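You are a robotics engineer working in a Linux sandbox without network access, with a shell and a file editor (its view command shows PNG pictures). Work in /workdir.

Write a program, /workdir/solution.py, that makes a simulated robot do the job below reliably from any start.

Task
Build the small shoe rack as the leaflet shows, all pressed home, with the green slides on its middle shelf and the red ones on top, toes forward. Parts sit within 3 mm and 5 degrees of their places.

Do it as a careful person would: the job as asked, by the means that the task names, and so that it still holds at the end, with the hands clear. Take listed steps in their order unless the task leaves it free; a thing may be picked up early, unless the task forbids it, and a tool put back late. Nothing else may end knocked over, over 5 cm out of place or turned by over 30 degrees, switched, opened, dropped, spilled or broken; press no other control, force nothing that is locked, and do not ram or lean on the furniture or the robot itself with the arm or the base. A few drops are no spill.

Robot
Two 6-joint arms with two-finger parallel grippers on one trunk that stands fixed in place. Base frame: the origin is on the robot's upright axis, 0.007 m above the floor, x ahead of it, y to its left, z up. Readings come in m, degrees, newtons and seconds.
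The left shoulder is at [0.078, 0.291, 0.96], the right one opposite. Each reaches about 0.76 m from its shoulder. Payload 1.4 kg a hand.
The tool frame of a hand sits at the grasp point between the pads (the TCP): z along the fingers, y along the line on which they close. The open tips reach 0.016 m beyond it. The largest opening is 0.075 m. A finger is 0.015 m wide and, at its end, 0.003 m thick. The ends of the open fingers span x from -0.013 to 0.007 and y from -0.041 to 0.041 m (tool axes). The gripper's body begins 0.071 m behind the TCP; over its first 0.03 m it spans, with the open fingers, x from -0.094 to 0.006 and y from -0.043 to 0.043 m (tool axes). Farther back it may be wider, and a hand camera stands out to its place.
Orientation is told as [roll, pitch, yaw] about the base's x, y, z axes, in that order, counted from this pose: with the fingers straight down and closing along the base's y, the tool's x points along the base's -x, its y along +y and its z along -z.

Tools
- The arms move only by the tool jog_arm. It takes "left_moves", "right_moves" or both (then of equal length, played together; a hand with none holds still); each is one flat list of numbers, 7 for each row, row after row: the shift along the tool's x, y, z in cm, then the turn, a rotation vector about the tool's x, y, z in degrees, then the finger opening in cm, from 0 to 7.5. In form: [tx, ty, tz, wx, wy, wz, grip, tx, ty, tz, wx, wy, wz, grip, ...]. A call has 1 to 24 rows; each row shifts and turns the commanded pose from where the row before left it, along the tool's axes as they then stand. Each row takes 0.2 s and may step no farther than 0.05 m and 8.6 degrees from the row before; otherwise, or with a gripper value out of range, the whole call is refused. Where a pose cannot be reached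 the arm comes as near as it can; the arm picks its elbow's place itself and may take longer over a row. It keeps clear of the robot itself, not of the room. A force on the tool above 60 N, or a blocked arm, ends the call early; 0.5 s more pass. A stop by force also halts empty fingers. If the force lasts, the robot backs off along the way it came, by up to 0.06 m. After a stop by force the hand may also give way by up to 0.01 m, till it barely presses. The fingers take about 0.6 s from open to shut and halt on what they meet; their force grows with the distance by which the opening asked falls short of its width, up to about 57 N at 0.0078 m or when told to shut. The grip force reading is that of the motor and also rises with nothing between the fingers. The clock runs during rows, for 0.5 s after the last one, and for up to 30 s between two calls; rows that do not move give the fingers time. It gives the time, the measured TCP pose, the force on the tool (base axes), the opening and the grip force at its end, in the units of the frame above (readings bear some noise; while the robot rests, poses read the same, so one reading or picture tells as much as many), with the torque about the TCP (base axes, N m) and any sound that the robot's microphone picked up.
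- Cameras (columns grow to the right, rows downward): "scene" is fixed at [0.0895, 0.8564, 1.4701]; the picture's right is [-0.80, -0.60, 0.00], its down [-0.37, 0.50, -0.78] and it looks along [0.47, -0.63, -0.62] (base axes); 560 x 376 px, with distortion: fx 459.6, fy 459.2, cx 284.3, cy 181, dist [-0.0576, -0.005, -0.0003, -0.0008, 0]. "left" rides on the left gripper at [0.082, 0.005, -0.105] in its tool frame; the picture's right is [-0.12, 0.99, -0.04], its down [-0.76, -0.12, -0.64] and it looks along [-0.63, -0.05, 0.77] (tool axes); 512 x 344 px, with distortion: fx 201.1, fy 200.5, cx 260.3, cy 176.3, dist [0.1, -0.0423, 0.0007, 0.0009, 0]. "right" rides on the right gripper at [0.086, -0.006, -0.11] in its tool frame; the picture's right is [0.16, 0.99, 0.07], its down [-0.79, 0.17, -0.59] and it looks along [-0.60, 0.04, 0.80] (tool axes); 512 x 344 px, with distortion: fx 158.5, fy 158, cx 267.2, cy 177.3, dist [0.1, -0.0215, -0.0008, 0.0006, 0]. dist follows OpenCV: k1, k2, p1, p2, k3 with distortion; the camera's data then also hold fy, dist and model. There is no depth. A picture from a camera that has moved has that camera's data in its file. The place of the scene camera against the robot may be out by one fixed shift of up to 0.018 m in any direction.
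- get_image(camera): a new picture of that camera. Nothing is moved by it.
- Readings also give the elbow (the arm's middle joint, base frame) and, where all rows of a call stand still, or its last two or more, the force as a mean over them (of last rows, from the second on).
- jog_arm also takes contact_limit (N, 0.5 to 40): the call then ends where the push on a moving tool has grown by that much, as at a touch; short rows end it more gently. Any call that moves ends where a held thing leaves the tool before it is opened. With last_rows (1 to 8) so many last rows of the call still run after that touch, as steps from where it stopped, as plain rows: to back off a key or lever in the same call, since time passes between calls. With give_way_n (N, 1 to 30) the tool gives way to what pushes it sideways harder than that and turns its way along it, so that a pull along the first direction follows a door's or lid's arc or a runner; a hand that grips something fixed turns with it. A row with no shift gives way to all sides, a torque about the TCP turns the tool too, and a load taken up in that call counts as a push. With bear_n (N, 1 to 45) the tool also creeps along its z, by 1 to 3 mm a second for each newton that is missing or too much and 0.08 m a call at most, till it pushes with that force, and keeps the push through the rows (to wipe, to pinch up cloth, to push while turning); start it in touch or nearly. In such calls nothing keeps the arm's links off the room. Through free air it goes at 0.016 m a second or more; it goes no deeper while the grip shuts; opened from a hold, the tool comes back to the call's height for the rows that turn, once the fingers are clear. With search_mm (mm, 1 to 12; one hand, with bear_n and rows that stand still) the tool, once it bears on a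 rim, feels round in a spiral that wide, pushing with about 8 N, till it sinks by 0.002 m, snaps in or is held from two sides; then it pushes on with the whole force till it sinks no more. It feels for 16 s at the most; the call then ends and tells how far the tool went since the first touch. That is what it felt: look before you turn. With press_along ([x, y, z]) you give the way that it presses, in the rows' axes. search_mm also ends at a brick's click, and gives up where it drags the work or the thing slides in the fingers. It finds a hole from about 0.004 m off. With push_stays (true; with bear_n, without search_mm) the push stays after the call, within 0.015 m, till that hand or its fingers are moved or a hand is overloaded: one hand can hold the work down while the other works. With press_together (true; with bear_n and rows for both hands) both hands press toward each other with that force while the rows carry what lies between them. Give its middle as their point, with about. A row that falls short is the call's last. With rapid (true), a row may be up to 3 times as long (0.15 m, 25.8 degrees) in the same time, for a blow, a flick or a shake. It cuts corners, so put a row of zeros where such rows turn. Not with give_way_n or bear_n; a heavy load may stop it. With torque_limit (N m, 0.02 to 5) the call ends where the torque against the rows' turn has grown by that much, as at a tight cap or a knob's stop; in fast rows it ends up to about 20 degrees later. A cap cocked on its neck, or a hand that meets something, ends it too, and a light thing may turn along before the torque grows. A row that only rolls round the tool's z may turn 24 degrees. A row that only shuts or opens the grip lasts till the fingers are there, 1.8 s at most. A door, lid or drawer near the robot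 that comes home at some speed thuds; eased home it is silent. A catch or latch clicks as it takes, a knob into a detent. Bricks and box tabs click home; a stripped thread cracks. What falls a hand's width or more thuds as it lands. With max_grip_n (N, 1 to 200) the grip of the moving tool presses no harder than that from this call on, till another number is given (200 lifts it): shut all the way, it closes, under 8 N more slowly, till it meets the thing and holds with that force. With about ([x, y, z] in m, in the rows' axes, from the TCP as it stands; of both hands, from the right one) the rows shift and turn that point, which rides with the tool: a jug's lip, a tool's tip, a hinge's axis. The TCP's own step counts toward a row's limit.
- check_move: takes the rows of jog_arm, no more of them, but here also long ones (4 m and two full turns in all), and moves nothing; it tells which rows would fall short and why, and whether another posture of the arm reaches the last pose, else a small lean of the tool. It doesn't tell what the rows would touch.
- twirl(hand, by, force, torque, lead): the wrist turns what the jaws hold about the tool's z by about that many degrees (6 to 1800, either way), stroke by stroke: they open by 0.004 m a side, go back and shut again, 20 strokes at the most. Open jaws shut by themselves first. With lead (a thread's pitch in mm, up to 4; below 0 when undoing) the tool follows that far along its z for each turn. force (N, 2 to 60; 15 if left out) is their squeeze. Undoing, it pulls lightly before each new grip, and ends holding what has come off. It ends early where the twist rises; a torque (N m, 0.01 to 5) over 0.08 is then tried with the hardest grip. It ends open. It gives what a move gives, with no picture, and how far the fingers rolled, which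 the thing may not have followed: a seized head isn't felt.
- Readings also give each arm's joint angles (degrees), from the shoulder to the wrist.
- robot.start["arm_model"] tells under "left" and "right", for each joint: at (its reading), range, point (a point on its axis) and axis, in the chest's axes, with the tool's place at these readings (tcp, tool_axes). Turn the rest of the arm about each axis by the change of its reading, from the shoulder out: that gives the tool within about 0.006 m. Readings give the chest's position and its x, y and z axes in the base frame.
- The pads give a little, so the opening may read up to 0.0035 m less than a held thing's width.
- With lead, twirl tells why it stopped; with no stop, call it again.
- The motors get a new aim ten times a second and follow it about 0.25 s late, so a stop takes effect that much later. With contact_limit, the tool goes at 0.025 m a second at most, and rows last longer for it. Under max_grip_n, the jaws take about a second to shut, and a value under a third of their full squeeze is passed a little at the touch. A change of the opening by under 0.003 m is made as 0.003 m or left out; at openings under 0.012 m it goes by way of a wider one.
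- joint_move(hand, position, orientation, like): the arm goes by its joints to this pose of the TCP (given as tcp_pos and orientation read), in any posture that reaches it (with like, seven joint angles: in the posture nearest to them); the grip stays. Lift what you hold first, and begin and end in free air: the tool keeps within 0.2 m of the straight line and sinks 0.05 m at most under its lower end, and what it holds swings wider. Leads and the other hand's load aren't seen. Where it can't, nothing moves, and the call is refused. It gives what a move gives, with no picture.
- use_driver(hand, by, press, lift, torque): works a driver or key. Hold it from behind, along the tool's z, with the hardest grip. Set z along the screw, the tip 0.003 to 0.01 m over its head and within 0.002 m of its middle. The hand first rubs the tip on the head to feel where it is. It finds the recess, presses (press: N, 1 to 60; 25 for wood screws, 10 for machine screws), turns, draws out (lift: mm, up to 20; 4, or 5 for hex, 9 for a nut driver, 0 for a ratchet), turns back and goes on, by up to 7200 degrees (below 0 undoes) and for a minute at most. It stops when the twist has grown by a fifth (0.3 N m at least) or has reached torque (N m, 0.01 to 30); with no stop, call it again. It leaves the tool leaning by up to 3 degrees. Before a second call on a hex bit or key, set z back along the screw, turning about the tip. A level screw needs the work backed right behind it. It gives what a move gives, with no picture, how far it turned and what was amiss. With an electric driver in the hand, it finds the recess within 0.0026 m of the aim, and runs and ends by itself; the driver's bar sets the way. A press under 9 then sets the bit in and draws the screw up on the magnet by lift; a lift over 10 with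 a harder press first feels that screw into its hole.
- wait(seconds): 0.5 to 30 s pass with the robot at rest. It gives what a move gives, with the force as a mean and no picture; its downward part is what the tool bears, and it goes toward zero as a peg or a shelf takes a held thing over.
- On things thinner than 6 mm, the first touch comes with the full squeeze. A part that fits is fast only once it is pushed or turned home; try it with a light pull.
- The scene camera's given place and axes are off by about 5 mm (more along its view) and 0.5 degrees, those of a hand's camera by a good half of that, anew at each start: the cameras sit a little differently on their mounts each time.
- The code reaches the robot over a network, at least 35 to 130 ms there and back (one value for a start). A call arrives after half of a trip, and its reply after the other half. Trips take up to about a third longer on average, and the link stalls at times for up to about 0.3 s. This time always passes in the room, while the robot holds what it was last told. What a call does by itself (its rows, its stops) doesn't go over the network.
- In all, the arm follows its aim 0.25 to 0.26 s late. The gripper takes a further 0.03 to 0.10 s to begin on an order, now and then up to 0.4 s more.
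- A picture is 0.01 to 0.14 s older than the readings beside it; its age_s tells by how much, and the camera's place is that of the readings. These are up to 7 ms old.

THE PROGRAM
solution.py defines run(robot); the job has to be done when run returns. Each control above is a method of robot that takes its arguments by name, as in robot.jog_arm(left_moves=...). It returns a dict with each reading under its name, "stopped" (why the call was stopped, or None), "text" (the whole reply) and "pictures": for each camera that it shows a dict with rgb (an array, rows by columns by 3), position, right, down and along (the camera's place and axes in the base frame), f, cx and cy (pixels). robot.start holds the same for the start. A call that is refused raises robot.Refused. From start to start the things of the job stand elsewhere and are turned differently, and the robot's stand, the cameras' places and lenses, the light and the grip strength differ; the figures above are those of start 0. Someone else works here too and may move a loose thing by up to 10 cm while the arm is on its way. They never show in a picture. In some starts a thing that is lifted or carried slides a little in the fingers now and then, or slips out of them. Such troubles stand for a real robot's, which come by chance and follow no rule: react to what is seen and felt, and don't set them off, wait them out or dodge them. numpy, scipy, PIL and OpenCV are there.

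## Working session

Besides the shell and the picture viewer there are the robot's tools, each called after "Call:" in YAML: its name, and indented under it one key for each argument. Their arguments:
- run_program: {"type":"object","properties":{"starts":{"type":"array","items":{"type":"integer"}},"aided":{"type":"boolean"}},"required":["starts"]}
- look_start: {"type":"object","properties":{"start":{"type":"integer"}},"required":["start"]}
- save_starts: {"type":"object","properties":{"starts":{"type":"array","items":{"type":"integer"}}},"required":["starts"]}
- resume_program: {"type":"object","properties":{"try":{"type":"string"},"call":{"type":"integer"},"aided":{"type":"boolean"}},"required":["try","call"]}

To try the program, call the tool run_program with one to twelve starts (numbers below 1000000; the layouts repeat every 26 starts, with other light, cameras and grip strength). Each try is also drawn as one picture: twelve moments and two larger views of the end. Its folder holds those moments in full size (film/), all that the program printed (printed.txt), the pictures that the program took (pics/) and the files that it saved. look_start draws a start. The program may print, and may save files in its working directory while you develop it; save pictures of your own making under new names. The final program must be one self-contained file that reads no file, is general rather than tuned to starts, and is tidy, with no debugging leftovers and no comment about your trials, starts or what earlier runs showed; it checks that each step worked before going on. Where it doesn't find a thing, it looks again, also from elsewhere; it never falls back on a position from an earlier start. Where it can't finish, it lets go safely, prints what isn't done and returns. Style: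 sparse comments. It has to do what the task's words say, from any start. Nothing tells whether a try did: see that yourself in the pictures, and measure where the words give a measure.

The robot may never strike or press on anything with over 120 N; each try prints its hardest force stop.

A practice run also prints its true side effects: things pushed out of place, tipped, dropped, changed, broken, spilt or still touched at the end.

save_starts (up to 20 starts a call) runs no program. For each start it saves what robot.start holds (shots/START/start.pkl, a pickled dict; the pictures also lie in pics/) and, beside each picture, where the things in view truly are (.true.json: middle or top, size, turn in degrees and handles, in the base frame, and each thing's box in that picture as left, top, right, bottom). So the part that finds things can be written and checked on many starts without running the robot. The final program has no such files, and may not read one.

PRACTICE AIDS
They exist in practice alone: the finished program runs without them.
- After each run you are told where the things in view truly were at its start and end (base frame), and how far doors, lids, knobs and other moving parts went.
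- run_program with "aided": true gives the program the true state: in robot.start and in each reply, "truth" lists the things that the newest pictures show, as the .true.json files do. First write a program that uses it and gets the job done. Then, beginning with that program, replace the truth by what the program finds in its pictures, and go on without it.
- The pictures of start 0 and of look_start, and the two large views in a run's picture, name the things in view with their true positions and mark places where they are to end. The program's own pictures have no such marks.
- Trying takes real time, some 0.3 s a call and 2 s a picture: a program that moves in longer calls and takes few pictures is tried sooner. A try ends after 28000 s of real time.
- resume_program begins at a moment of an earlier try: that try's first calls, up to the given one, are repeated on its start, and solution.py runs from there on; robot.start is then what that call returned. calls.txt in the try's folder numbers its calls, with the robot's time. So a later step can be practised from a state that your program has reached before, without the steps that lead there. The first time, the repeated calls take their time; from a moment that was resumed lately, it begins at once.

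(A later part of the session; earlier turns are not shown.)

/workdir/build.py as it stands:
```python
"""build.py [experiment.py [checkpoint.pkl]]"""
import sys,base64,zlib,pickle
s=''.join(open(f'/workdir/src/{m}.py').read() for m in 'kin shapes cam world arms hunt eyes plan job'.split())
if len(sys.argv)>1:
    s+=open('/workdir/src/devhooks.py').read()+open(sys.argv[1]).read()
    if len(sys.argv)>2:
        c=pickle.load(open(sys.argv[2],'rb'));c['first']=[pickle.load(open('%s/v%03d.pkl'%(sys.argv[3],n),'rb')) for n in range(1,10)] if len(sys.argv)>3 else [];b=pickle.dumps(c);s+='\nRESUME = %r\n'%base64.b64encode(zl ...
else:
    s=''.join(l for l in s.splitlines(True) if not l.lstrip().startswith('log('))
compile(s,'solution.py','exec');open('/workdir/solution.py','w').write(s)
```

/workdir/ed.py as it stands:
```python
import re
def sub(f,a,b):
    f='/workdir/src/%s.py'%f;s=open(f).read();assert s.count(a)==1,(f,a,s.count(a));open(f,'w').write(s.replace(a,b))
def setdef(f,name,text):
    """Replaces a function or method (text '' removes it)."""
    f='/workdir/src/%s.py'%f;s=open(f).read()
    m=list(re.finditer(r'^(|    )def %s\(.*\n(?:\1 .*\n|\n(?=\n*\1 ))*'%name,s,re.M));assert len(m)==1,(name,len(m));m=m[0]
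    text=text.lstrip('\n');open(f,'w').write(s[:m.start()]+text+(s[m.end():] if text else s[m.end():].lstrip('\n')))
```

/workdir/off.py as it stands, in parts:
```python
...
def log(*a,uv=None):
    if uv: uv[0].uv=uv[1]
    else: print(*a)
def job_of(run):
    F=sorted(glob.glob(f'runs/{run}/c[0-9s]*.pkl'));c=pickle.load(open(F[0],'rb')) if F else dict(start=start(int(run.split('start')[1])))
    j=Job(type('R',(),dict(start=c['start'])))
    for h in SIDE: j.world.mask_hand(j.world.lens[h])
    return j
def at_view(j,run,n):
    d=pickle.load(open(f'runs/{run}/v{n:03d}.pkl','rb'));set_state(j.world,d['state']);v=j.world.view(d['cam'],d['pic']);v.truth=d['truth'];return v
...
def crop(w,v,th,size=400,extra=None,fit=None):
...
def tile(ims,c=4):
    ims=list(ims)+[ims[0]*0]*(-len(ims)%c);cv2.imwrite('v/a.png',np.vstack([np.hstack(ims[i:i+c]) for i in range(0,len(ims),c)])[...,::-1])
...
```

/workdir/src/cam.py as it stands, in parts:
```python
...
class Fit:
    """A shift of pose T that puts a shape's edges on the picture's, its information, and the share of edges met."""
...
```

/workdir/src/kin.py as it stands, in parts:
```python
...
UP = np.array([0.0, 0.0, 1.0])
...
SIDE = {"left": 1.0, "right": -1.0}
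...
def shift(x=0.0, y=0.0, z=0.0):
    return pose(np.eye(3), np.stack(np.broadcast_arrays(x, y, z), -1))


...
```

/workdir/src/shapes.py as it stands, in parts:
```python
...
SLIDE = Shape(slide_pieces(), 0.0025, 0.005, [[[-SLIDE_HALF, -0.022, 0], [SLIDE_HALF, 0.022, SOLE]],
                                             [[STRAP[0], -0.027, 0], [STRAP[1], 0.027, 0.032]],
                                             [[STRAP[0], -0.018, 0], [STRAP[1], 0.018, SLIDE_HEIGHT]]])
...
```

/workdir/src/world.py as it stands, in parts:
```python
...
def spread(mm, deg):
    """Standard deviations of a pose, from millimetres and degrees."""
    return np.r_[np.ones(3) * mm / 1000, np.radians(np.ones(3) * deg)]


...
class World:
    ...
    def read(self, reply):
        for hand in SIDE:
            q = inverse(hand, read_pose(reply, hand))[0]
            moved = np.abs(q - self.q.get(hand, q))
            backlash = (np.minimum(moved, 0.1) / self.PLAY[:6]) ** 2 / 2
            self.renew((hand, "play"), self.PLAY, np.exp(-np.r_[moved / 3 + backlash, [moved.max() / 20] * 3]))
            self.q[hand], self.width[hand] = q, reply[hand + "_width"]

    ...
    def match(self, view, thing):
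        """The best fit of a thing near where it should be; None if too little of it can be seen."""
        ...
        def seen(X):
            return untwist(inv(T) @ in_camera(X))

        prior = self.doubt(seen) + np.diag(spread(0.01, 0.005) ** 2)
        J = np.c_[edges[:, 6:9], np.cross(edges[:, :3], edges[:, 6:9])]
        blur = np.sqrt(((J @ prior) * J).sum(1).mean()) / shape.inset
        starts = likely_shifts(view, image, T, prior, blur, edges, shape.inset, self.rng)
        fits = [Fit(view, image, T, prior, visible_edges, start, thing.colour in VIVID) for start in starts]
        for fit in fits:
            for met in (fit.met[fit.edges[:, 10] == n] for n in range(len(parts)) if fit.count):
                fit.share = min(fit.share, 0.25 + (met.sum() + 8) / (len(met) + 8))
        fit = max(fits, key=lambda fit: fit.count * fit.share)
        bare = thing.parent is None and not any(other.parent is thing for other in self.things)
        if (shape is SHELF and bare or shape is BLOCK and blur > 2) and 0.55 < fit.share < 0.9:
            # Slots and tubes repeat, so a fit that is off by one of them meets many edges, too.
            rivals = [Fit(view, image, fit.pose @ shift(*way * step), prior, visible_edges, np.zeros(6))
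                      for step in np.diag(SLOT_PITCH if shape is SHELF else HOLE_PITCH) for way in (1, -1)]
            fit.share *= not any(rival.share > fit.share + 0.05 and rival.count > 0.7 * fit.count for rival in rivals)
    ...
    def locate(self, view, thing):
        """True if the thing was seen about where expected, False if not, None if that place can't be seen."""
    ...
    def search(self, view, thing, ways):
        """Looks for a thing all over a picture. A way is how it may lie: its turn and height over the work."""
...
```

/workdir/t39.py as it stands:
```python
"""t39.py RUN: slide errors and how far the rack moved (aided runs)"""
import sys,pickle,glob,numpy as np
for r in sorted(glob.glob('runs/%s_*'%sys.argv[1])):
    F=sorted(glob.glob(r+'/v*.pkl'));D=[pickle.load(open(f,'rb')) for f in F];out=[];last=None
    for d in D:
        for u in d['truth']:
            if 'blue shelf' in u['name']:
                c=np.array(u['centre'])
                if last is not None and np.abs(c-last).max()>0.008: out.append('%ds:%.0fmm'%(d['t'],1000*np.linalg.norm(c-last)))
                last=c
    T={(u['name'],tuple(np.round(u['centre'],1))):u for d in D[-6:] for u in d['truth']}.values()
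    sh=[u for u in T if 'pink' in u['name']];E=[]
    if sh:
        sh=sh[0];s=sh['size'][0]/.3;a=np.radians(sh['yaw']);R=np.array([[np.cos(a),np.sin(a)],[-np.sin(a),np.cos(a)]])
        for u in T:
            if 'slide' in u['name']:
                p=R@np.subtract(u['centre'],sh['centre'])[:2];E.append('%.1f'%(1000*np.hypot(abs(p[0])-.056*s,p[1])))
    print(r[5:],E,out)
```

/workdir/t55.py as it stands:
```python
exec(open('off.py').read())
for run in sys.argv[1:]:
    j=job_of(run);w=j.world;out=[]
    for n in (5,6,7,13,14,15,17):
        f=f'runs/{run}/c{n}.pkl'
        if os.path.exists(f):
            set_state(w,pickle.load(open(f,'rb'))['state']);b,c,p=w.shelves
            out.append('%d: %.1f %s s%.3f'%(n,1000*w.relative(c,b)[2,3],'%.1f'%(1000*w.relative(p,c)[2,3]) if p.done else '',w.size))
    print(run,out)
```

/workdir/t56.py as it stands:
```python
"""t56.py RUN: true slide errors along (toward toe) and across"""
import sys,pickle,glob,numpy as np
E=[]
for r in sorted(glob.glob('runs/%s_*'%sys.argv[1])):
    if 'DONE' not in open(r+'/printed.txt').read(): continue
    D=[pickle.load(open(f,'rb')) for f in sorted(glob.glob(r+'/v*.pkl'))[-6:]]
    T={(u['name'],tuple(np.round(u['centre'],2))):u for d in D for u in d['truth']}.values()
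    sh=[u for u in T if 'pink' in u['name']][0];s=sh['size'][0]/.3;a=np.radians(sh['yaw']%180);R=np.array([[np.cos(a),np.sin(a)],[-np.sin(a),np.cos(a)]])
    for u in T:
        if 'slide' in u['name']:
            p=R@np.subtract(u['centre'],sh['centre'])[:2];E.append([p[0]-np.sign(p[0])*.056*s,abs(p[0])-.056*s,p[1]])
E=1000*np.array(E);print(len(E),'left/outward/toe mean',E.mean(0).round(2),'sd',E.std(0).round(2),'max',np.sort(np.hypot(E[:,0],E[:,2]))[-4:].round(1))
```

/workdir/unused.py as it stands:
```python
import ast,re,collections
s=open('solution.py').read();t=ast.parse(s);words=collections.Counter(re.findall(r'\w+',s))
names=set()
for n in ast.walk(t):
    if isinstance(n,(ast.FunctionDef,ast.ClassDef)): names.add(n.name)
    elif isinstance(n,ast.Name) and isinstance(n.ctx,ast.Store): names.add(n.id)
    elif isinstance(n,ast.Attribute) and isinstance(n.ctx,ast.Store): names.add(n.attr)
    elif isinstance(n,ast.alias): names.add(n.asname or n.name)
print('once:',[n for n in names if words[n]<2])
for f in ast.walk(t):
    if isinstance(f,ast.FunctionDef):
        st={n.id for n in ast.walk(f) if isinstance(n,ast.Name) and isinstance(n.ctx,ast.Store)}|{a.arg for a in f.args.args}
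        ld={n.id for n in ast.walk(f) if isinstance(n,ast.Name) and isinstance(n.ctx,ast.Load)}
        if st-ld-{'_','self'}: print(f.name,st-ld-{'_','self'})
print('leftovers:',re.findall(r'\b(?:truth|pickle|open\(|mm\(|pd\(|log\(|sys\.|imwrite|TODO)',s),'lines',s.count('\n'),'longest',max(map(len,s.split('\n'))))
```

Call:
run_program:
  starts: [62,63,64,65,66,67,68,69,70,71]
  aided: true

```text
start 62: the program ran to its end; ended at 976 s after 735 calls; force stops 0; side effects: none; picture: runs/067_start62/film.png
truly, at the start (base frame, m): small blue shelf middle [0.468, 0.098, 0.774], turned -85.0 degrees; small green slide middle [0.499, -0.275, 0.784], turned -175.0 degrees; small green slide middle [0.454, 0.47, 0.784], turned -155.0 degrees; small red slide middle [0.303, -0.326, 0.784], turned 33.0 degrees; small red slide middle [0.213, 0.483, 0.784], turned 88.0 degrees; small cream shelf middle [0.399, 0.325, 0.774], turned -175.0 degrees; small pink shelf middle [0.441, -0.164, 0.774], turned -173.0 degrees; short tube middle [0.342, -0.021, 0.828], turned 21.0 degrees; short tube middle [0.294, -0.024, 0.828], turned 21.0 degrees; short tube middle [0.338, 0.048, 0.828], turned -86.0 degrees; short tube middle [0.291, 0.046, 0.828], turned 67.0 degrees; short tube middle [0.335, 0.118, 0.828], turned 107.0 degrees; short tube middle [0.287, 0.116, 0.828], turned -39.0 degrees; short tube middle [0.331, 0.188, 0.828], turned 170.0 degrees; short tube middle [0.283, 0.185, 0.828], turned -171.0 degrees; tube block middle [0.313, 0.082, 0.772], turned 93.0 degrees
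truly, at the end (base frame, m): small blue shelf middle [0.469, 0.095, 0.774], turned -86.0 degrees; small green slide middle [0.464, 0.152, 0.944], turned -175.0 degrees; small green slide middle [0.473, 0.04, 0.944], turned -176.0 degrees; small red slide middle [0.473, 0.04, 1.074], turned -175.0 degrees; small red slide middle [0.465, 0.151, 1.074], turned -176.0 degrees; small cream shelf middle [0.469, 0.095, 0.904], turned 94.0 degrees; small pink shelf middle [0.469, 0.095, 1.034], turned -86.0 degrees; short tube middle [0.417, -0.047, 0.97], turned -23.0 degrees; short tube middle [0.396, 0.228, 0.97], turned 113.0 degrees; short tube middle [0.521, 0.237, 0.97], turned -10.0 degrees; short tube middle [0.542, -0.037, 0.97], turned 83.0 degrees; short tube middle [0.417, -0.047, 0.84], turned 154.0 degrees; short tube middle [0.396, 0.228, 0.84], turned -53.0 degrees; short tube middle [0.542, -0.037, 0.84], turned -113.0 degrees; short tube middle [0.521, 0.237, 0.84], turned -65.0 degrees
DONE
[]
cpu 146 MB 434

start 63: the program ran to its end; ended at 1057 s after 790 calls; force stops 0; side effects: none; picture: runs/067_start63/film.png
truly, at the start (base frame, m): small blue shelf middle [0.473, 0.004, 0.766], turned -92.0 degrees; small green slide middle [0.37, 0.43, 0.776], turned -173.0 degrees; small green slide middle [0.514, 0.412, 0.776], turned 6.0 degrees; small red slide middle [0.286, -0.363, 0.776], turned -8.0 degrees; small red slide middle [0.52, -0.381, 0.776], turned 3.0 degrees; small cream shelf middle [0.429, 0.285, 0.766], turned 175.0 degrees; small pink shelf middle [0.378, -0.234, 0.766], turned 180.0 degrees; short tube middle [0.298, -0.066, 0.82], turned -98.0 degrees; short tube middle [0.252, -0.054, 0.82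], turned 123.0 degrees; short tube middle [0.315, 0.001, 0.82], turned 134.0 degrees; short tube middle [0.269, 0.013, 0.82], turned -48.0 degrees; short tube middle [0.332, 0.068, 0.82], turned 84.0 degrees; short tube middle [0.286, 0.08, 0.82], turned 126.0 degrees; short tube middle [0.349, 0.135, 0.82], turned -159.0 degrees; short tube middle [0.303, 0.147, 0.82], turned 28.0 degrees; rack board middle [0.401, 0.024, 0.745], turned -96.0 degrees
truly, at the end (base frame, m): small blue shelf middle [0.473, -0.002, 0.766], turned -91.0 degrees; small green slide middle [0.475, 0.055, 0.934], turned 179.0 degrees; small green slide middle [0.473, -0.057, 0.934], turned 179.0 degrees; small red slide middle [0.471, -0.058, 1.063], turned 178.0 degrees; small red slide middle [0.473, 0.054, 1.063], turned 179.0 degrees; small cream shelf middle [0.473, -0.002, 0.895], turned 89.0 degrees; small pink shelf middle [0.473, -0.002, 1.023], turned -92.0 degrees; short tube middle [0.414, 0.136, 0.96], turned -9.0 degrees; short tube middle [0.407, -0.136, 0.96], turned 46.0 degrees; short tube middle [0.532, -0.139, 0.96], turned 102.0 degrees; short tube middle [0.408, -0.136, 0.832], turned -80.0 degrees; short tube middle [0.414, 0.136, 0.832], turned 38.0 degrees; short tube middle [0.539, 0.133, 0.96], turned -132.0 degrees; short tube middle [0.532, -0.139, 0.832], turned -176.0 degrees; short tube middle [0.538, 0.133, 0.832], turned 116.0 degrees
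DONE
[]
cpu 136 MB 438

start 64: the program ran to its end; ended at 1061 s after 803 calls; force stops 0; side effects: none; picture: runs/067_start64/film.png
truly, at the start (base frame, m): small blue shelf middle [0.505, -0.05, 0.774], turned -76.0 degrees; small green slide middle [0.634, -0.411, 0.784], turned 55.0 degrees; small green slide middle [0.482, -0.449, 0.784], turned 34.0 degrees; small red slide middle [0.431, 0.323, 0.784], turned -170.0 degrees; small red slide middle [0.258, 0.293, 0.784], turned -157.0 degrees; small cream shelf middle [0.392, 0.182, 0.774], turned 14.0 degrees; small pink shelf middle [0.454, -0.314, 0.768], turned -163.0 degrees; short tube middle [0.417, -0.184, 0.83], turned 152.0 degrees; short tube middle [0.37, -0.2, 0.83], turned 111.0 degrees; short tube middle [0.394, -0.115, 0.83], turned 26.0 degrees; short tube middle [0.347, -0.132, 0.83], turned -2.0 degrees; short tube middle [0.37, -0.047, 0.83], turned 22.0 degrees; short tube middle [0.323, -0.063, 0.83], turned 29.0 degrees; short tube middle [0.346, 0.022, 0.83], turned 3.0 degrees; short tube middle [0.299, 0.006, 0.83], turned -32.0 degrees; tube block middle [0.358, -0.089, 0.772], turned 109.0 degrees
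truly, at the end (base frame, m): small blue shelf middle [0.506, -0.05, 0.774], turned -76.0 degrees; small green slide middle [0.52, -0.107, 0.95], turned -166.0 degrees; small green slide middle [0.49, 0.006, 0.95], turned -165.0 degrees; small red slide middle [0.491, 0.007, 1.085], turned -166.0 degrees; small red slide middle [0.521, -0.107, 1.085], turned -166.0 degrees; small cream shelf middle [0.506, -0.05, 0.909], turned -76.0 degrees; small pink shelf middle [0.506, -0.05, 1.044], turned -76.0 degrees; short tube middle [0.478, -0.205, 0.978], turned 147.0 degrees; short tube middle [0.604, -0.173, 0.978], turned 91.0 degrees; short tube middle [0.533, 0.104, 0.978], turned 51.0 degrees; short tube middle [0.407, 0.072, 0.978], turned 8.0 degrees; short tube middle [0.477, -0.205, 0.843], turned -13.0 degrees; short tube middle [0.408, 0.072, 0.843], turned 54.0 degrees; short tube middle [0.604, -0.173, 0.843], turned -107.0 degrees; short tube middle [0.534, 0.104, 0.843], turned 97.0 degrees; tube block middle [0.364, -0.089, 0.772], turned 110.0 degrees
DONE
[]
cpu 147 MB 590

start 65: the program ran to its end; ended at 1032 s after 766 calls; force stops 0; side effects: none; picture: runs/067_start65/film.png
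truly, at the start (base frame, m): small blue shelf middle [0.532, -0.005, 0.774], turned -103.0 degrees; small green slide middle [0.495, 0.393, 0.785], turned -4.0 degrees; small green slide middle [0.644, 0.363, 0.785], turned 0.0 degrees; small red slide middle [0.291, -0.343, 0.785], turned -26.0 degrees; small red slide middle [0.462, -0.393, 0.785], turned -14.0 degrees; small cream shelf middle [0.526, 0.251, 0.774], turned 167.0 degrees; small pink shelf middle [0.407, -0.245, 0.774], turned 164.0 degrees; short tube middle [0.362, -0.072, 0.829], turned 126.0 degrees; short tube middle [0.315, -0.06, 0.829], turned -171.0 degrees; short tube middle [0.379, -0.003, 0.829], turned 29.0 degrees; short tube middle [0.332, 0.009, 0.829], turned -159.0 degrees; short tube middle [0.396, 0.066, 0.829], turned 130.0 degrees; short tube middle [0.349, 0.077, 0.829], turned -121.0 degrees; short tube middle [0.413, 0.135, 0.829], turned -142.0 degrees; short tube middle [0.365, 0.146, 0.829], turned -45.0 degrees; tube block middle [0.364, 0.037, 0.772], turned 76.0 degrees
truly, at the end (base frame, m): small blue shelf middle [0.532, -0.005, 0.774], turned -102.0 degrees; small green slide middle [0.544, 0.051, 0.947], turned 168.0 degrees; small green slide middle [0.519, -0.06, 0.947], turned 168.0 degrees; small red slide middle [0.519, -0.06, 1.078], turned 167.0 degrees; small red slide middle [0.544, 0.05, 1.078], turned 168.0 degrees; small cream shelf middle [0.532, -0.005, 0.906], turned 78.0 degrees; small pink shelf middle [0.532, -0.005, 1.038], turned -102.0 degrees; short tube middle [0.44, -0.127, 0.973], turned 38.0 degrees; short tube middle [0.564, -0.154, 0.973], turned 146.0 degrees; short tube middle [0.5, 0.145, 0.973], turned 106.0 degrees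; short tube middle [0.44, -0.127, 0.842], turned -172.0 degrees; short tube middle [0.499, 0.145, 0.842], turned 131.0 degrees; short tube middle [0.624, 0.118, 0.973], turned -89.0 degrees; short tube middle [0.564, -0.154, 0.842], turned 114.0 degrees; short tube middle [0.624, 0.118, 0.842], turned 47.0 degrees
DONE
[]
cpu 148 MB 411

start 66: the program ran to its end; ended at 1114 s after 838 calls; force stops 0; side effects: none; picture: runs/067_start66/film.png
truly, at the start (base frame, m): small blue shelf middle [0.536, -0.182, 0.772], turned -91.0 degrees; small green slide middle [0.58, -0.578, 0.783], turned -20.0 degrees; small green slide middle [0.591, 0.212, 0.783], turned -174.0 degrees; small red slide middle [0.403, 0.236, 0.783], turned 169.0 degrees; small red slide middle [0.402, -0.574, 0.783], turned 170.0 degrees; small cream shelf middle [0.477, -0.439, 0.772], turned -1.0 degrees; small pink shelf middle [0.48, 0.083, 0.772], turned 177.0 degrees; short tube middle [0.403, -0.294, 0.83], turned 143.0 degrees; short tube middle [0.352, -0.293, 0.83], turned -86.0 degrees; short tube middle [0.403, -0.219, 0.83], turned 77.0 degrees; short tube middle [0.352, -0.219, 0.83], turned 82.0 degrees; short tube middle [0.403, -0.144, 0.83], turned -158.0 degrees; short tube middle [0.352, -0.144, 0.83], turned 32.0 degrees; short tube middle [0.403, -0.069, 0.83], turned -9.0 degrees; short tube middle [0.352, -0.069, 0.83], turned 22.0 degrees; tube block middle [0.377, -0.181, 0.77], turned 90.0 degrees
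truly, at the end (base frame, m): small blue shelf middle [0.542, -0.186, 0.772], turned -93.0 degrees; small green slide middle [0.539, -0.245, 0.954], turned 177.0 degrees; small green slide middle [0.546, -0.125, 0.954], turned 177.0 degrees; small red slide middle [0.539, -0.244, 1.093], turned 178.0 degrees; small red slide middle [0.546, -0.125, 1.093], turned 178.0 degrees; small cream shelf middle [0.542, -0.186, 0.911], turned -93.0 degrees; small pink shelf middle [0.542, -0.186, 1.05], turned 87.0 degrees; short tube middle [0.602, -0.336, 0.843], turned 156.0 degrees; short tube middle [0.616, -0.042, 0.843], turned -105.0 degrees; short tube middle [0.482, -0.035, 0.843], turned 48.0 degrees; short tube middle [0.468, -0.329, 0.843], turned 109.0 degrees; short tube middle [0.482, -0.035, 0.982], turned -174.0 degrees; short tube middle [0.616, -0.042, 0.982], turned -45.0 degrees; short tube middle [0.468, -0.329, 0.982], turned -41.0 degrees; short tube middle [0.602, -0.336, 0.982], turned -11.0 degrees; tube block middle [0.38, -0.181, 0.77], turned 90.0 degrees
DONE
[]
cpu 122 MB 422

start 67: the program ran to its end; ended at 1135 s after 879 calls; force stops 0; side effects: none; picture: runs/067_start67/film.png
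truly, at the start (base frame, m): small blue shelf middle [0.54, 0.143, 0.757], turned -91.0 degrees; small green slide middle [0.342, 0.513, 0.766], turned -111.0 degrees; small green slide middle [0.394, -0.256, 0.766], turned -133.0 degrees; small red slide middle [0.513, 0.558, 0.766], turned -10.0 degrees; small red slide middle [0.562, -0.245, 0.766], turned -10.0 degrees; small cream shelf middle [0.495, -0.107, 0.757], turned -2.0 degrees; small pink shelf middle [0.447, 0.367, 0.757], turned -163.0 degrees; short tube middle [0.381, 0.03, 0.807], turned 103.0 degrees; short tube middle [0.336, 0.026, 0.807], turned -60.0 degrees; short tube middle [0.375, 0.095, 0.807], turned -6.0 degrees; short tube middle [0.33, 0.091, 0.807], turned -130.0 degrees; short tube middle [0.369, 0.16, 0.807], turned -28.0 degrees; short tube middle [0.324, 0.156, 0.807], turned 136.0 degrees; short tube middle [0.363, 0.225, 0.807], turned 82.0 degrees; short tube middle [0.319, 0.221, 0.807], turned -91.0 degrees; tube block middle [0.35, 0.125, 0.755], turned 95.0 degrees
truly, at the end (base frame, m): small blue shelf middle [0.54, 0.139, 0.757], turned -92.0 degrees; small green slide middle [0.537, 0.088, 0.916], turned 179.0 degrees; small green slide middle [0.542, 0.191, 0.916], turned 179.0 degrees; small red slide middle [0.539, 0.088, 1.037], turned 179.0 degrees; small red slide middle [0.543, 0.192, 1.037], turned 179.0 degrees; small cream shelf middle [0.54, 0.139, 0.878], turned 88.0 degrees; small pink shelf middle [0.54, 0.139, 0.999], turned 88.0 degrees; short tube middle [0.594, 0.009, 0.819], turned -142.0 degrees; short tube middle [0.594, 0.009, 0.94], turned -81.0 degrees; short tube middle [0.602, 0.266, 0.819], turned 85.0 degrees; short tube middle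 [0.477, 0.013, 0.819], turned -93.0 degrees; short tube middle [0.485, 0.27, 0.819], turned -5.0 degrees; short tube middle [0.602, 0.266, 0.94], turned -118.0 degrees; short tube middle [0.485, 0.269, 0.94], turned 110.0 degrees; short tube middle [0.477, 0.013, 0.94], turned -66.0 degrees; tube block middle [0.352, 0.124, 0.755], turned 95.0 degrees
DONE
[]
cpu 145 MB 430

start 68: the program ran to its end; ended at 837 s after 666 calls; force stops 0; side effects: none; picture: runs/067_start68/film.png
truly, at the start (base frame, m): small blue shelf middle [0.502, -0.034, 0.773], turned -99.0 degrees; small green slide middle [0.371, 0.358, 0.783], turned -164.0 degrees; small green slide middle [0.377, -0.418, 0.783], turned -160.0 degrees; small red slide middle [0.514, 0.371, 0.783], turned -170.0 degrees; small red slide middle [0.513, -0.41, 0.783], turned -175.0 degrees; small cream shelf middle [0.454, 0.208, 0.773], turned 177.0 degrees; small pink shelf middle [0.442, -0.291, 0.773], turned -177.0 degrees; short tube middle [0.338, -0.153, 0.824], turned 118.0 degrees; short tube middle [0.293, -0.147, 0.824], turned 150.0 degrees; short tube middle [0.347, -0.088, 0.824], turned 60.0 degrees; short tube middle [0.303, -0.082, 0.824], turned 57.0 degrees; short tube middle [0.356, -0.023, 0.824], turned 167.0 degrees; short tube middle [0.312, -0.016, 0.824], turned -151.0 degrees; short tube middle [0.366, 0.042, 0.824], turned -37.0 degrees; short tube middle [0.321, 0.049, 0.824], turned 80.0 degrees; tube block middle [0.33, -0.052, 0.771], turned 82.0 degrees
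truly, at the end (base frame, m): small blue shelf middle [0.503, -0.031, 0.773], turned -99.0 degrees; small green slide middle [0.511, 0.022, 0.933], turned 172.0 degrees; small green slide middle [0.495, -0.082, 0.933], turned 171.0 degrees; small red slide middle [0.512, 0.021, 1.056], turned 172.0 degrees; small red slide middle [0.494, -0.082, 1.056], turned 170.0 degrees; small cream shelf middle [0.503, -0.031, 0.896], turned -99.0 degrees; small pink shelf middle [0.503, -0.031, 1.018], turned -99.0 degrees; short tube middle [0.425, -0.149, 0.958], turned 42.0 degrees; short tube middle [0.581, 0.088, 0.958], turned 89.0 degrees; short tube middle [0.465, 0.106, 0.958], turned 130.0 degrees; short tube middle [0.425, -0.149, 0.836], turned 153.0 degrees; short tube middle [0.542, -0.167, 0.836], turned 148.0 degrees; short tube middle [0.581, 0.088, 0.836], turned 22.0 degrees; short tube middle [0.465, 0.106, 0.836], turned 49.0 degrees; tube block middle [0.333, -0.053, 0.771], turned 82.0 degrees
DONE
["the red slide isn't seen where it should be", "the red slide isn't seen where it should be", "the red slide isn't seen where it should be"]
cpu 114 MB 403

start 69: the program ran to its end; ended at 1024 s after 741 calls; force stops 0; side effects: none; picture: runs/067_start69/film.png
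truly, at the start (base frame, m): small blue shelf middle [0.442, 0.171, 0.763], turned -93.0 degrees; small green slide middle [0.314, -0.231, 0.773], turned 20.0 degrees; small green slide middle [0.282, 0.541, 0.773], turned 179.0 degrees; small red slide middle [0.428, 0.553, 0.773], turned -13.0 degrees; small red slide middle [0.482, -0.228, 0.773], turned 14.0 degrees; small cream shelf middle [0.345, 0.412, 0.763], turned -174.0 degrees; small pink shelf middle [0.401, -0.082, 0.763], turned 176.0 degrees; short tube middle [0.237, 0.252, 0.819], turned 30.0 degrees; short tube middle [0.286, 0.265, 0.818], turned 14.0 degrees; short tube middle [0.246, 0.188, 0.818], turned -166.0 degrees; short tube middle [0.295, 0.194, 0.818], turned 21.0 degrees; short tube middle [0.255, 0.117, 0.818], turned -161.0 degrees; short tube middle [0.303, 0.123, 0.818], turned 109.0 degrees; short tube middle [0.263, 0.046, 0.818], turned -103.0 degrees; short tube middle [0.312, 0.052, 0.818], turned -156.0 degrees; tube block middle [0.275, 0.155, 0.761], turned -83.0 degrees
truly, at the end (base frame, m): small blue shelf middle [0.444, 0.17, 0.763], turned -94.0 degrees; small green slide middle [0.447, 0.228, 0.937], turned 177.0 degrees; small green slide middle [0.441, 0.113, 0.937], turned 177.0 degrees; small red slide middle [0.44, 0.113, 1.069], turned 176.0 degrees; small red slide middle [0.447, 0.227, 1.069], turned 176.0 degrees; small cream shelf middle [0.444, 0.17, 0.896], turned -94.0 degrees; small pink shelf middle [0.444, 0.17, 1.028], turned -94.0 degrees; short tube middle [0.517, 0.306, 0.831], turned 110.0 degrees; short tube middle [0.498, 0.026, 0.831], turned -87.0 degrees; short tube middle [0.389, 0.315, 0.831], turned -132.0 degrees; short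 tube middle [0.37, 0.034, 0.831], turned -20.0 degrees; short tube middle [0.37, 0.034, 0.963], turned -125.0 degrees; short tube middle [0.517, 0.307, 0.963], turned 173.0 degrees; short tube middle [0.498, 0.026, 0.963], turned -98.0 degrees; short tube middle [0.389, 0.315, 0.963], turned -167.0 degrees; tube block middle [0.278, 0.153, 0.761], turned -84.0 degrees
DONE
[]
cpu 174 MB 404

start 70: the program ran to its end; ended at 990 s after 759 calls; force stops 0; side effects: none; picture: runs/067_start70/film.png
truly, at the start (base frame, m): small blue shelf middle [0.486, 0.059, 0.772], turned -95.0 degrees; small green slide middle [0.367, 0.477, 0.782], turned 18.0 degrees; small green slide middle [0.297, -0.328, 0.782], turned 58.0 degrees; small red slide middle [0.555, 0.442, 0.782], turned -178.0 degrees; small red slide middle [0.473, -0.364, 0.782], turned 169.0 degrees; small cream shelf middle [0.457, 0.323, 0.772], turned 175.0 degrees; small pink shelf middle [0.39, -0.173, 0.772], turned -3.0 degrees; short tube middle [0.334, -0.047, 0.828], turned -7.0 degrees; short tube middle [0.285, -0.043, 0.828], turned -110.0 degrees; short tube middle [0.34, 0.026, 0.828], turned 121.0 degrees; short tube middle [0.29, 0.029, 0.828], turned -74.0 degrees; short tube middle [0.345, 0.098, 0.828], turned -165.0 degrees; short tube middle [0.295, 0.102, 0.828], turned -41.0 degrees; short tube middle [0.35, 0.171, 0.828], turned 161.0 degrees; short tube middle [0.3, 0.174, 0.828], turned 55.0 degrees; tube block middle [0.317, 0.064, 0.769], turned 86.0 degrees
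truly, at the end (base frame, m): small blue shelf middle [0.485, 0.06, 0.772], turned -95.0 degrees; small green slide middle [0.48, 0.002, 0.949], turned 175.0 degrees; small green slide middle [0.489, 0.118, 0.949], turned 175.0 degrees; small red slide middle [0.479, 0.001, 1.084], turned 175.0 degrees; small red slide middle [0.49, 0.119, 1.084], turned 175.0 degrees; small cream shelf middle [0.485, 0.06, 0.907], turned -95.0 degrees; small pink shelf middle [0.485, 0.06, 1.042], turned 85.0 degrees; short tube middle [0.407, -0.077, 0.976], turned -23.0 degrees; short tube middle [0.433, 0.208, 0.976], turned 9.0 degrees; short tube middle [0.537, -0.088, 0.976], turned 90.0 degrees; short tube middle [0.562, 0.197, 0.976], turned 59.0 degrees; short tube middle [0.407, -0.076, 0.841], turned -135.0 degrees; short tube middle [0.433, 0.208, 0.841], turned -118.0 degrees; short tube middle [0.537, -0.088, 0.841], turned -156.0 degrees; short tube middle [0.563, 0.197, 0.841], turned 143.0 degrees
DONE
['the red slide has moved']
cpu 164 MB 584

start 71: the program ran to its end; ended at 1033 s after 809 calls; force stops 0; side effects: none; picture: runs/067_start71/film.png
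truly, at the start (base frame, m): small blue shelf middle [0.501, -0.133, 0.758], turned -105.0 degrees; small green slide middle [0.405, -0.533, 0.768], turned -120.0 degrees; small green slide middle [0.264, -0.487, 0.768], turned -34.0 degrees; small red slide middle [0.496, 0.271, 0.768], turned 175.0 degrees; small red slide middle [0.658, 0.224, 0.768], turned -176.0 degrees; small cream shelf middle [0.517, 0.129, 0.758], turned 159.0 degrees; small pink shelf middle [0.397, -0.373, 0.758], turned -10.0 degrees; short tube middle [0.363, -0.205, 0.812], turned -92.0 degrees; short tube middle [0.315, -0.197, 0.812], turned 66.0 degrees; short tube middle [0.375, -0.135, 0.812], turned -11.0 degrees; short tube middle [0.327, -0.127, 0.812], turned -71.0 degrees; short tube middle [0.387, -0.066, 0.812], turned -65.0 degrees; short tube middle [0.339, -0.058, 0.812], turned 97.0 degrees; short tube middle [0.399, 0.003, 0.812], turned -34.0 degrees; short tube middle [0.351, 0.011, 0.812], turned -8.0 degrees; tube block middle [0.357, -0.097, 0.756], turned 80.0 degrees
truly, at the end (base frame, m): small blue shelf middle [0.508, -0.135, 0.758], turned -105.0 degrees; small green slide middle [0.524, -0.081, 0.929], turned 165.0 degrees; small green slide middle [0.494, -0.188, 0.929], turned 165.0 degrees; small red slide middle [0.524, -0.081, 1.06], turned 166.0 degrees; small red slide middle [0.494, -0.188, 1.06], turned 165.0 degrees; small cream shelf middle [0.508, -0.135, 0.889], turned 75.0 degrees; small pink shelf middle [0.508, -0.135, 1.019], turned 75.0 degrees; short tube middle [0.534, -0.285, 0.956], turned -143.0 degrees; short tube middle [0.605, -0.018, 0.956], turned 47.0 degrees; short tube middle [0.483, 0.015, 0.956], turned -2.0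 degrees; short tube middle [0.412, -0.253, 0.825], turned 149.0 degrees; short tube middle [0.412, -0.253, 0.956], turned -129.0 degrees; short tube middle [0.534, -0.285, 0.825], turned -43.0 degrees; short tube middle [0.605, -0.017, 0.825], turned -99.0 degrees; short tube middle [0.483, 0.015, 0.825], turned 107.0 degrees; tube block middle [0.36, -0.097, 0.756], turned 80.0 degrees
DONE
["the red slide isn't seen where it should be"]
cpu 135 MB 429
```

```bash
cd /workdir && python t56.py 067; python t39.py 067; python t55.py 067_start62 067_start66; grep -E "TROUBLE|STEP 1[3-7]|S:re" runs/067_start68/log.txt | cut -c1-210; grep -B4 TROUBLE runs/067_start68/log.txt | cut -c1-210
```

```text
40 left/outward/toe mean [0.5  0.05 0.07] sd [0.73 0.88 0.9 ] max [1.8 2.  2.  2. ]
067_start62 ['1.7', '0.7', '0.7', '0.3'] []
067_start63 ['1.6', '2.0', '0.6', '2.0'] []
067_start64 ['0.7', '2.0', '1.2', '1.2'] []
067_start65 ['0.5', '1.3', '1.3', '0.5'] []
067_start66 ['0.8', '1.4', '1.8', '1.4'] []
067_start67 ['1.7', '0.3', '1.5', '1.4'] []
067_start68 ['1.0', '1.0', '0.8', '1.3'] []
067_start69 ['1.4', '1.0', '0.0', '1.0'] []
067_start70 ['0.2', '1.1', '1.5', '1.2'] []
067_start71 ['1.5', '1.6', '1.5', '1.6'] []
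067_start62 ['5: 130.0  s0.998', '6: 130.1  s0.998', '7: 130.1  s0.998', '13: 130.1  s0.998', '14: 130.1 130.0 s0.999', '15: 130.1 130.0 s0.998', '17: 130.1 130.1 s0.998']
067_start66 ['5: 130.0  s1.069', '6: 130.0  s1.069', '7: 130.1  s1.069', '13: 130.0  s1.070', '14: 130.0 130.0 s1.069', '15: 130.0 130.0 s1.069', '17: 130.0 130.0 s1.069']
[  591 #480] STEP 13 the pink shelf
[  672 #541] STEP 14 a red slide
[  716 #579] STEP 15 a red slide
[  727 #583] TROUBLE the red slide isn't seen where it should be
[  745 #594] TROUBLE the red slide isn't seen where it should be
[  763 #605] TROUBLE the red slide isn't seen where it should be
[  819 #654] STEP 16 the check of a red slide
[  824 #658] STEP 17 the check of a red slide
[  716 #579] STEP 15 a red slide
[  724 #580] > take right red slide7 tilt 49
[  727 #583]   view 290 right !re7(49,0.55,1.3) !re7(48,0.55,1.3) !re7(50,0.56,1.2) !re7(52,0.58,1.0)
[  727 #583]   view 291 scene bl0(189,0.93,0.1) cr2(109,0.81,0.2) pi1(392,0.97,0.4)
[  727 #583] TROUBLE the red slide isn't seen where it should be
--
[  735 #590]   view 294 right bl0(294,0.85,1.2) pi1(207,0.91,0.8) cr2(121,0.81,0.3) BL3(104,0.93,1.1) gr4(54,0.90,1.0) gr5(75,0.76,0.6) re6(105,0.83,0.4) re7(118,1.00,0.3)
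[  743 #591] > take right red slide7 tilt 49
[  745 #594]   view 295 right !re7(40,0.45,1.3) !re7(45,0.51,1.3) !re7(45,0.51,1.2) !re7(52,0.59,1.1)
[  745 #594]   view 296 scene bl0(189,0.93,0.2) cr2(113,0.84,0.1) pi1(397,0.97,0.4)
[  745 #594] TROUBLE the red slide isn't seen where it should be
--
[  753 #601]   view 299 right bl0(282,0.84,1.1) pi1(203,0.90,0.6) cr2(123,0.81,0.1) BL3(103,0.96,0.9) gr4(52,0.87,0.5) gr5(71,0.72,0.8) re6(106,0.83,0.3) re7(114,0.97,0.1)
[  760 #602] > take right red slide7 tilt 45
[  763 #605]   view 300 right !re7(46,0.50,1.2) !re7(48,0.52,1.2) !re7(50,0.55,1.1) !re7(52,0.57,0.8)
[  763 #605]   view 301 scene bl0(190,0.94,0.2) cr2(114,0.84,0.2) pi1(396,0.97,0.3)
[  763 #605] TROUBLE the red slide isn't seen where it should be
```

```bash
cd /workdir && grep -B3 -A9 TROUBLE runs/067_start71/log.txt | cut -c1-190; grep -A8 "763 #605. TROUBLE" runs/067_start68/log.txt | tail -3 | cut -c1-190; cat > t57.py <<'EOF'
exec(open('off.py').read())
ims=[]
for a in sys.argv[1:]:
    run,n,k=a.split(':');j=job_of(run);w=j.world;v=at_view(j,run,int(n));t=w.things[int(k)]
    f=w.match(v,t);print(a,f and (f.count,f.share,f.unclear,f.blur))
    ims+=[cv2.resize(v.rgb[::-1,::-1],(500,500)),crop(w,v,t,500,fit=False),crop(w,v,t,500,fit=f)]
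tile(ims,3)
EOF
python t57.py 067_start68:290:7 067_start68:300:7
```

```text
[  907 #723] > take left red slide6 tilt 33
[  912 #726]   view 372 left !re6(24,0.23,4.7) !re6(21,0.20,4.7) !re6(20,0.19,4.1) !re6(33,0.32,2.9)
[  912 #726]   view 373 scene cr2(86,0.72,0.3) pi1(380,1.00,0.1) !re6(2,0.02,0.9) !re6(2,0.02,1.0) !re6(11,0.16,4.7) !re6(35,0.57,3.4)
[  912 #726] TROUBLE the red slide isn't seen where it should be
[  912 #726] > draw_back
[  915 #728] > review
[  920 #733]   view 374 scene pi1(380,1.00,0.1) bl0(110,0.91,0.2) cr2(125,0.82,0.2) gr4(62,0.84,0.2) !re6(20,0.15,1.3) S:re6=132,0.99 re7(115,0.85,0.3)
[  920 #733]   view 375 left bl0(423,0.92,0.5) cr2(100,0.93,0.6) BL3(80,0.99,0.4) gr4(52,0.66,0.3) !gr5(0,0.00,0.0) re6(107,0.94,0.8) re7(63,0.86,0.4)
[  920 #733]   view 376 right bl0(236,0.94,0.7) pi1(138,0.88,0.4) cr2(124,0.86,0.4) BL3(166,1.00,1.1) gr4(52,0.79,0.8) gr5(61,0.79,0.3) re7(63,0.78,1.2)
[  927 #734] > take left red slide6 tilt 15
[  930 #737]   view 377 left re6(106,0.95,1.5)
[  930 #737]   view 378 scene cr2(47,0.65,0.2) pi1(379,0.99,0.3) re6(99,0.97,0.4)
[  932 #740]   view 379 left re6(91,0.87,0.7)
[  778 #613] > take right red slide7 tilt 49
[  780 #616]   view 305 right !bl0(47,0.57,1.1) re7(75,0.85,1.0)
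[  780 #616]   view 306 scene bl0(188,0.93,0.2) cr2(114,0.84,0.1) pi1(395,0.97,0.4)
067_start68:290:7 (np.int64(47), np.float64(0.5280898876404494), np.float64(0.0), np.float64(0.7631945913846951))
067_start68:300:7 (np.int64(49), np.float64(0.532608695652174), np.float64(0.0), np.float64(0.39697725274424595))
```

View /workdir/v/a.png

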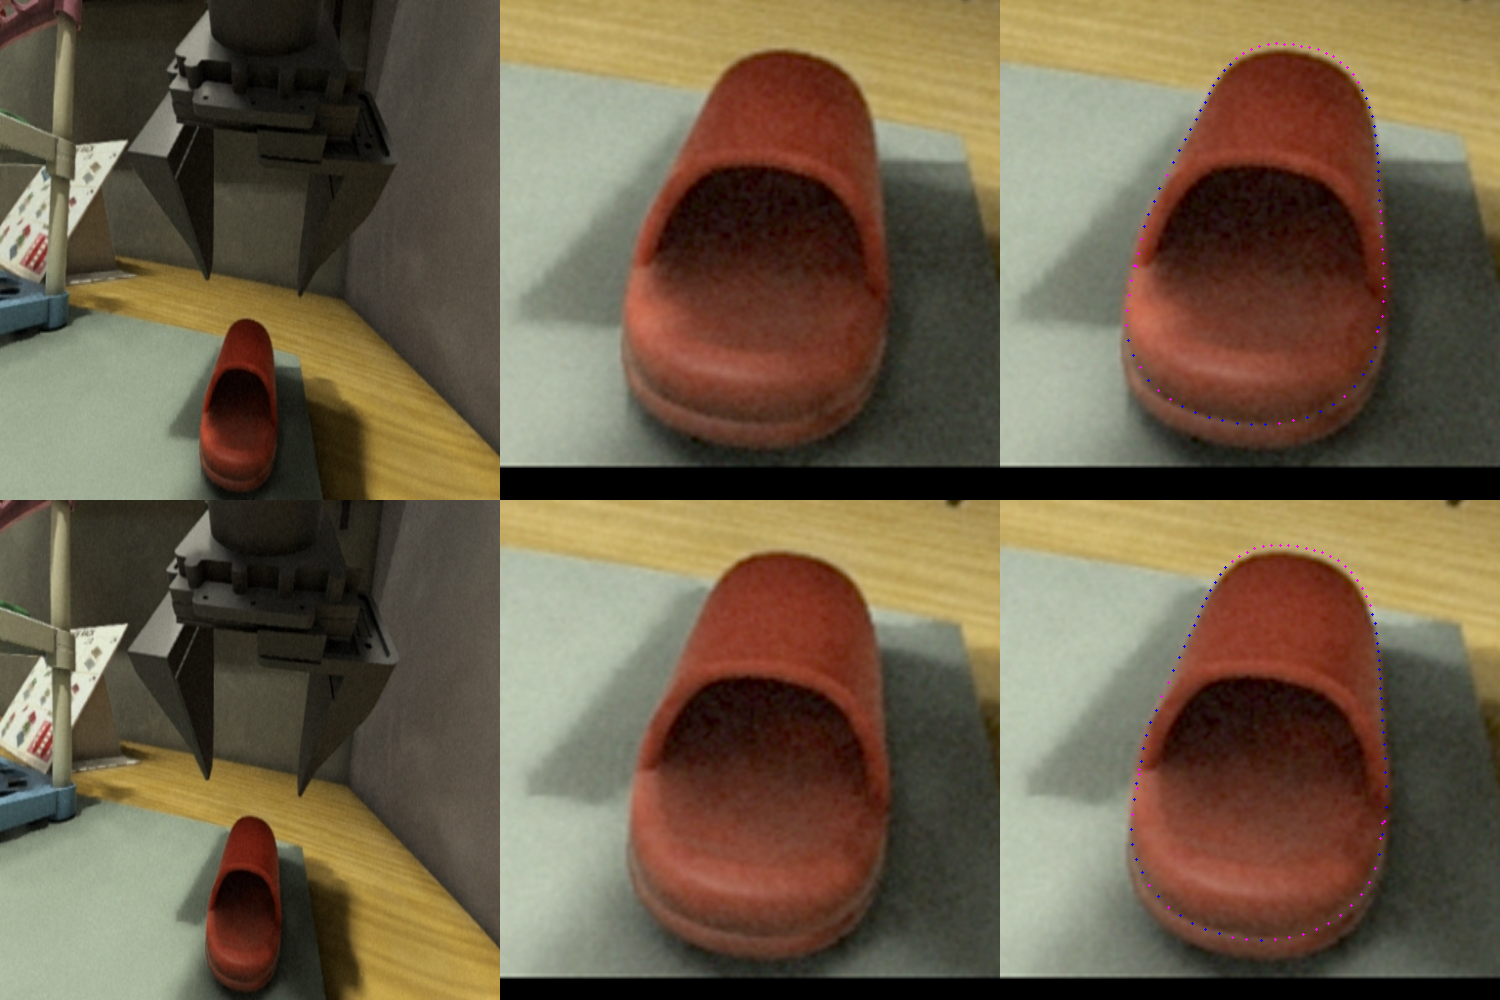

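```bash
cd /workdir && cp src/world.py /tmp/world_before.py && cat > t58.py <<'EOF'
exec(open('off.py').read())
import re
R={}
for d in sorted(glob.glob('runs/067_*')):
    run=d[5:];j=job_of(run);w=j.world
    for l in open(d+'/log.txt'):
        g=re.search(r'view (\d+) ',l);ks={int(k) for k,s in re.findall(r'(?:re|gr)(\d)\(\d+,([\d.]+)',l) if .3<float(s)<.75}
        if g and ks and int(g[1])>12:
            v=at_view(j,run,int(g[1]))
            w.rng=np.random.default_rng(1)
            for s in w.shelves: s.parent in SIDE or w.locate(v,s)
            for k in ks:
                w.rng=np.random.default_rng(1);f=w.match(v,w.things[k])
                if f and f.count: R[run,int(g[1]),k]=(f.share,f.surprise,f.shift[:3])
pickle.dump(R,open(sys.argv[1],'wb'));print(len(R))
EOF
python t58.py /tmp/r0.pkl && python - <<'EOF'
exec(open('ed.py').read())
sub('world','''        for fit in fits:
            for met in''','''        if shape is SLIDE and 0.3 < max(fit.share for fit in fits) < 0.75:  # the groove round a sole may pass for its lower edge
            fits.append(Fit(view, image, T, prior, visible_edges, starts[0] - spread(3 * UP, 0), True))
        for fit in fits:
            for met in''')
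EOF
python t58.py /tmp/r1.pkl && python - <<'EOF'
import pickle,numpy as np
a,b=(pickle.load(open('/tmp/r%d.pkl'%i,'rb')) for i in (0,1))
for k in a:
    if k in b and abs(a[k][0]-b[k][0])>.07: print(k,'%.2f %.1f -> %.2f %.1f'%(*a[k][:2],*b[k][:2]),(1000*a[k][2]).round(1),(1000*b[k][2]).round(1))
EOF
```

```text
177
177
('067_start64', 332, 6) 0.57 2.1 -> 0.65 2.0 [-1.8 -1.1 -1.2] [-0.8 -1.  -1.6]
('067_start66', 379, 6) 0.72 2.1 -> 0.89 0.7 [-1.1 -0.1 -1.6] [ 0.9  0.1 -1.5]
('067_start66', 381, 6) 0.71 1.9 -> 0.92 3.1 [ 0.4 -2.3 -0.8] [ 1.  -2.4 -1.5]
('067_start68', 295, 7) 0.49 1.3 -> 0.91 1.5 [-0.3  2.4 -0.3] [ 0.8  2.6 -0.6]
('067_start68', 300, 7) 0.43 1.3 -> 0.62 1.2 [-1.8  2.2  0.9] [ 0.9  2.1 -0.4]
('067_start68', 314, 7) 0.55 0.2 -> 0.62 1.2 [-0.2  0.1  0.2] [ 0.5 -1.  -1.6]
('067_start70', 310, 6) 0.38 1.4 -> 0.97 5.3 [ 4.8  1.3 -0.4] [20.5  0.9 -2.1]
('067_start70', 315, 6) 0.47 1.2 -> 0.86 0.9 [-1.6 -1.1  0.6] [ 0.9 -1.  -0.7]
('067_start70', 345, 7) 0.55 0.5 -> 0.64 0.5 [-0.3  0.1  0.2] [-0.3  0.1  0.2]
('067_start71', 167, 5) 0.59 0.5 -> 0.66 1.0 [-0.1  0.3 -0.1] [-0.2  0.2 -0.7]
```

```bash
cd /workdir && python build.py && python unused.py && tar czf old/src17.tgz src *.py *.sh && cp solution.py old/final_c.py && head -22 solution.py && grep -n -E "truth|open\(|pickle|print\(|imwrite|imread" solution.py; grep -n "#" solution.py | grep -v -- "# --" | cut -c1-170
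```

```text
once: []
leftovers: ['log(', 'log('] lines 2375 longest 146
import contextlib
import copy
import functools
import itertools

import cv2
import numpy as np
from scipy.spatial.transform import Rotation

# ---------------------------------------------------------------- poses

UP = np.array([0.0, 0.0, 1.0])
DOWN_TOOL = np.diag([-1.0, 1.0, -1.0])
SIDE = {"left": 1.0, "right": -1.0}
OTHER = {"left": "right", "right": "left"}


def rot(v):
    v = np.asarray(v, float)
    if v.ndim == 1:
        return cv2.Rodrigues(v)[0]
    return Rotation.from_rotvec(v.reshape(-1, 3)).as_matrix().reshape(v.shape + (3,))
2373:        print(f"Stopped because {trouble}. Not done: {', '.join(left)}.")
325:# A finger's sections along the tool's z: where its back edge lies and how thick it is at its front.
527:        # Two further unknowns: how far blur moves every edge, and how much of a thin wall counts to the top.
920:        if shape is SLIDE and 0.3 < max(fit.share for fit in fits) < 0.75:  # the groove round a sole may pass for its lower edge
928:            # Slots and tubes repeat, so a fit that is off by one of them meets many edges, too.
1467:# Places to look round from (for the left hand, mirrored for the right): x, y, z, heading, tilt.
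1499:                risky = n > 2 and world.ground is None and LOOKOUTS[n][1] > outmost + 0.08  # a wall may stand beyond the things
1739:# How far to the side the fingers may come down: a slide's soft, round strap makes way for them.
1785:        self.whim = 0.0  # chance's part in a choice, so that what has failed isn't tried for ever
1833:        if bearing_on is not None:  # a tube that lies back between the fingers can't be seen going in
2004:SPRING_BACK = 0.0008  # of a slide, towards its heel, when its strap is let go
2255:                if not arms.snaps:  # what has snapped in must be let go, or the hand would lift the rack
2269:            tubes.reverse()  # the block is emptied from the side where the next shelf lies
```

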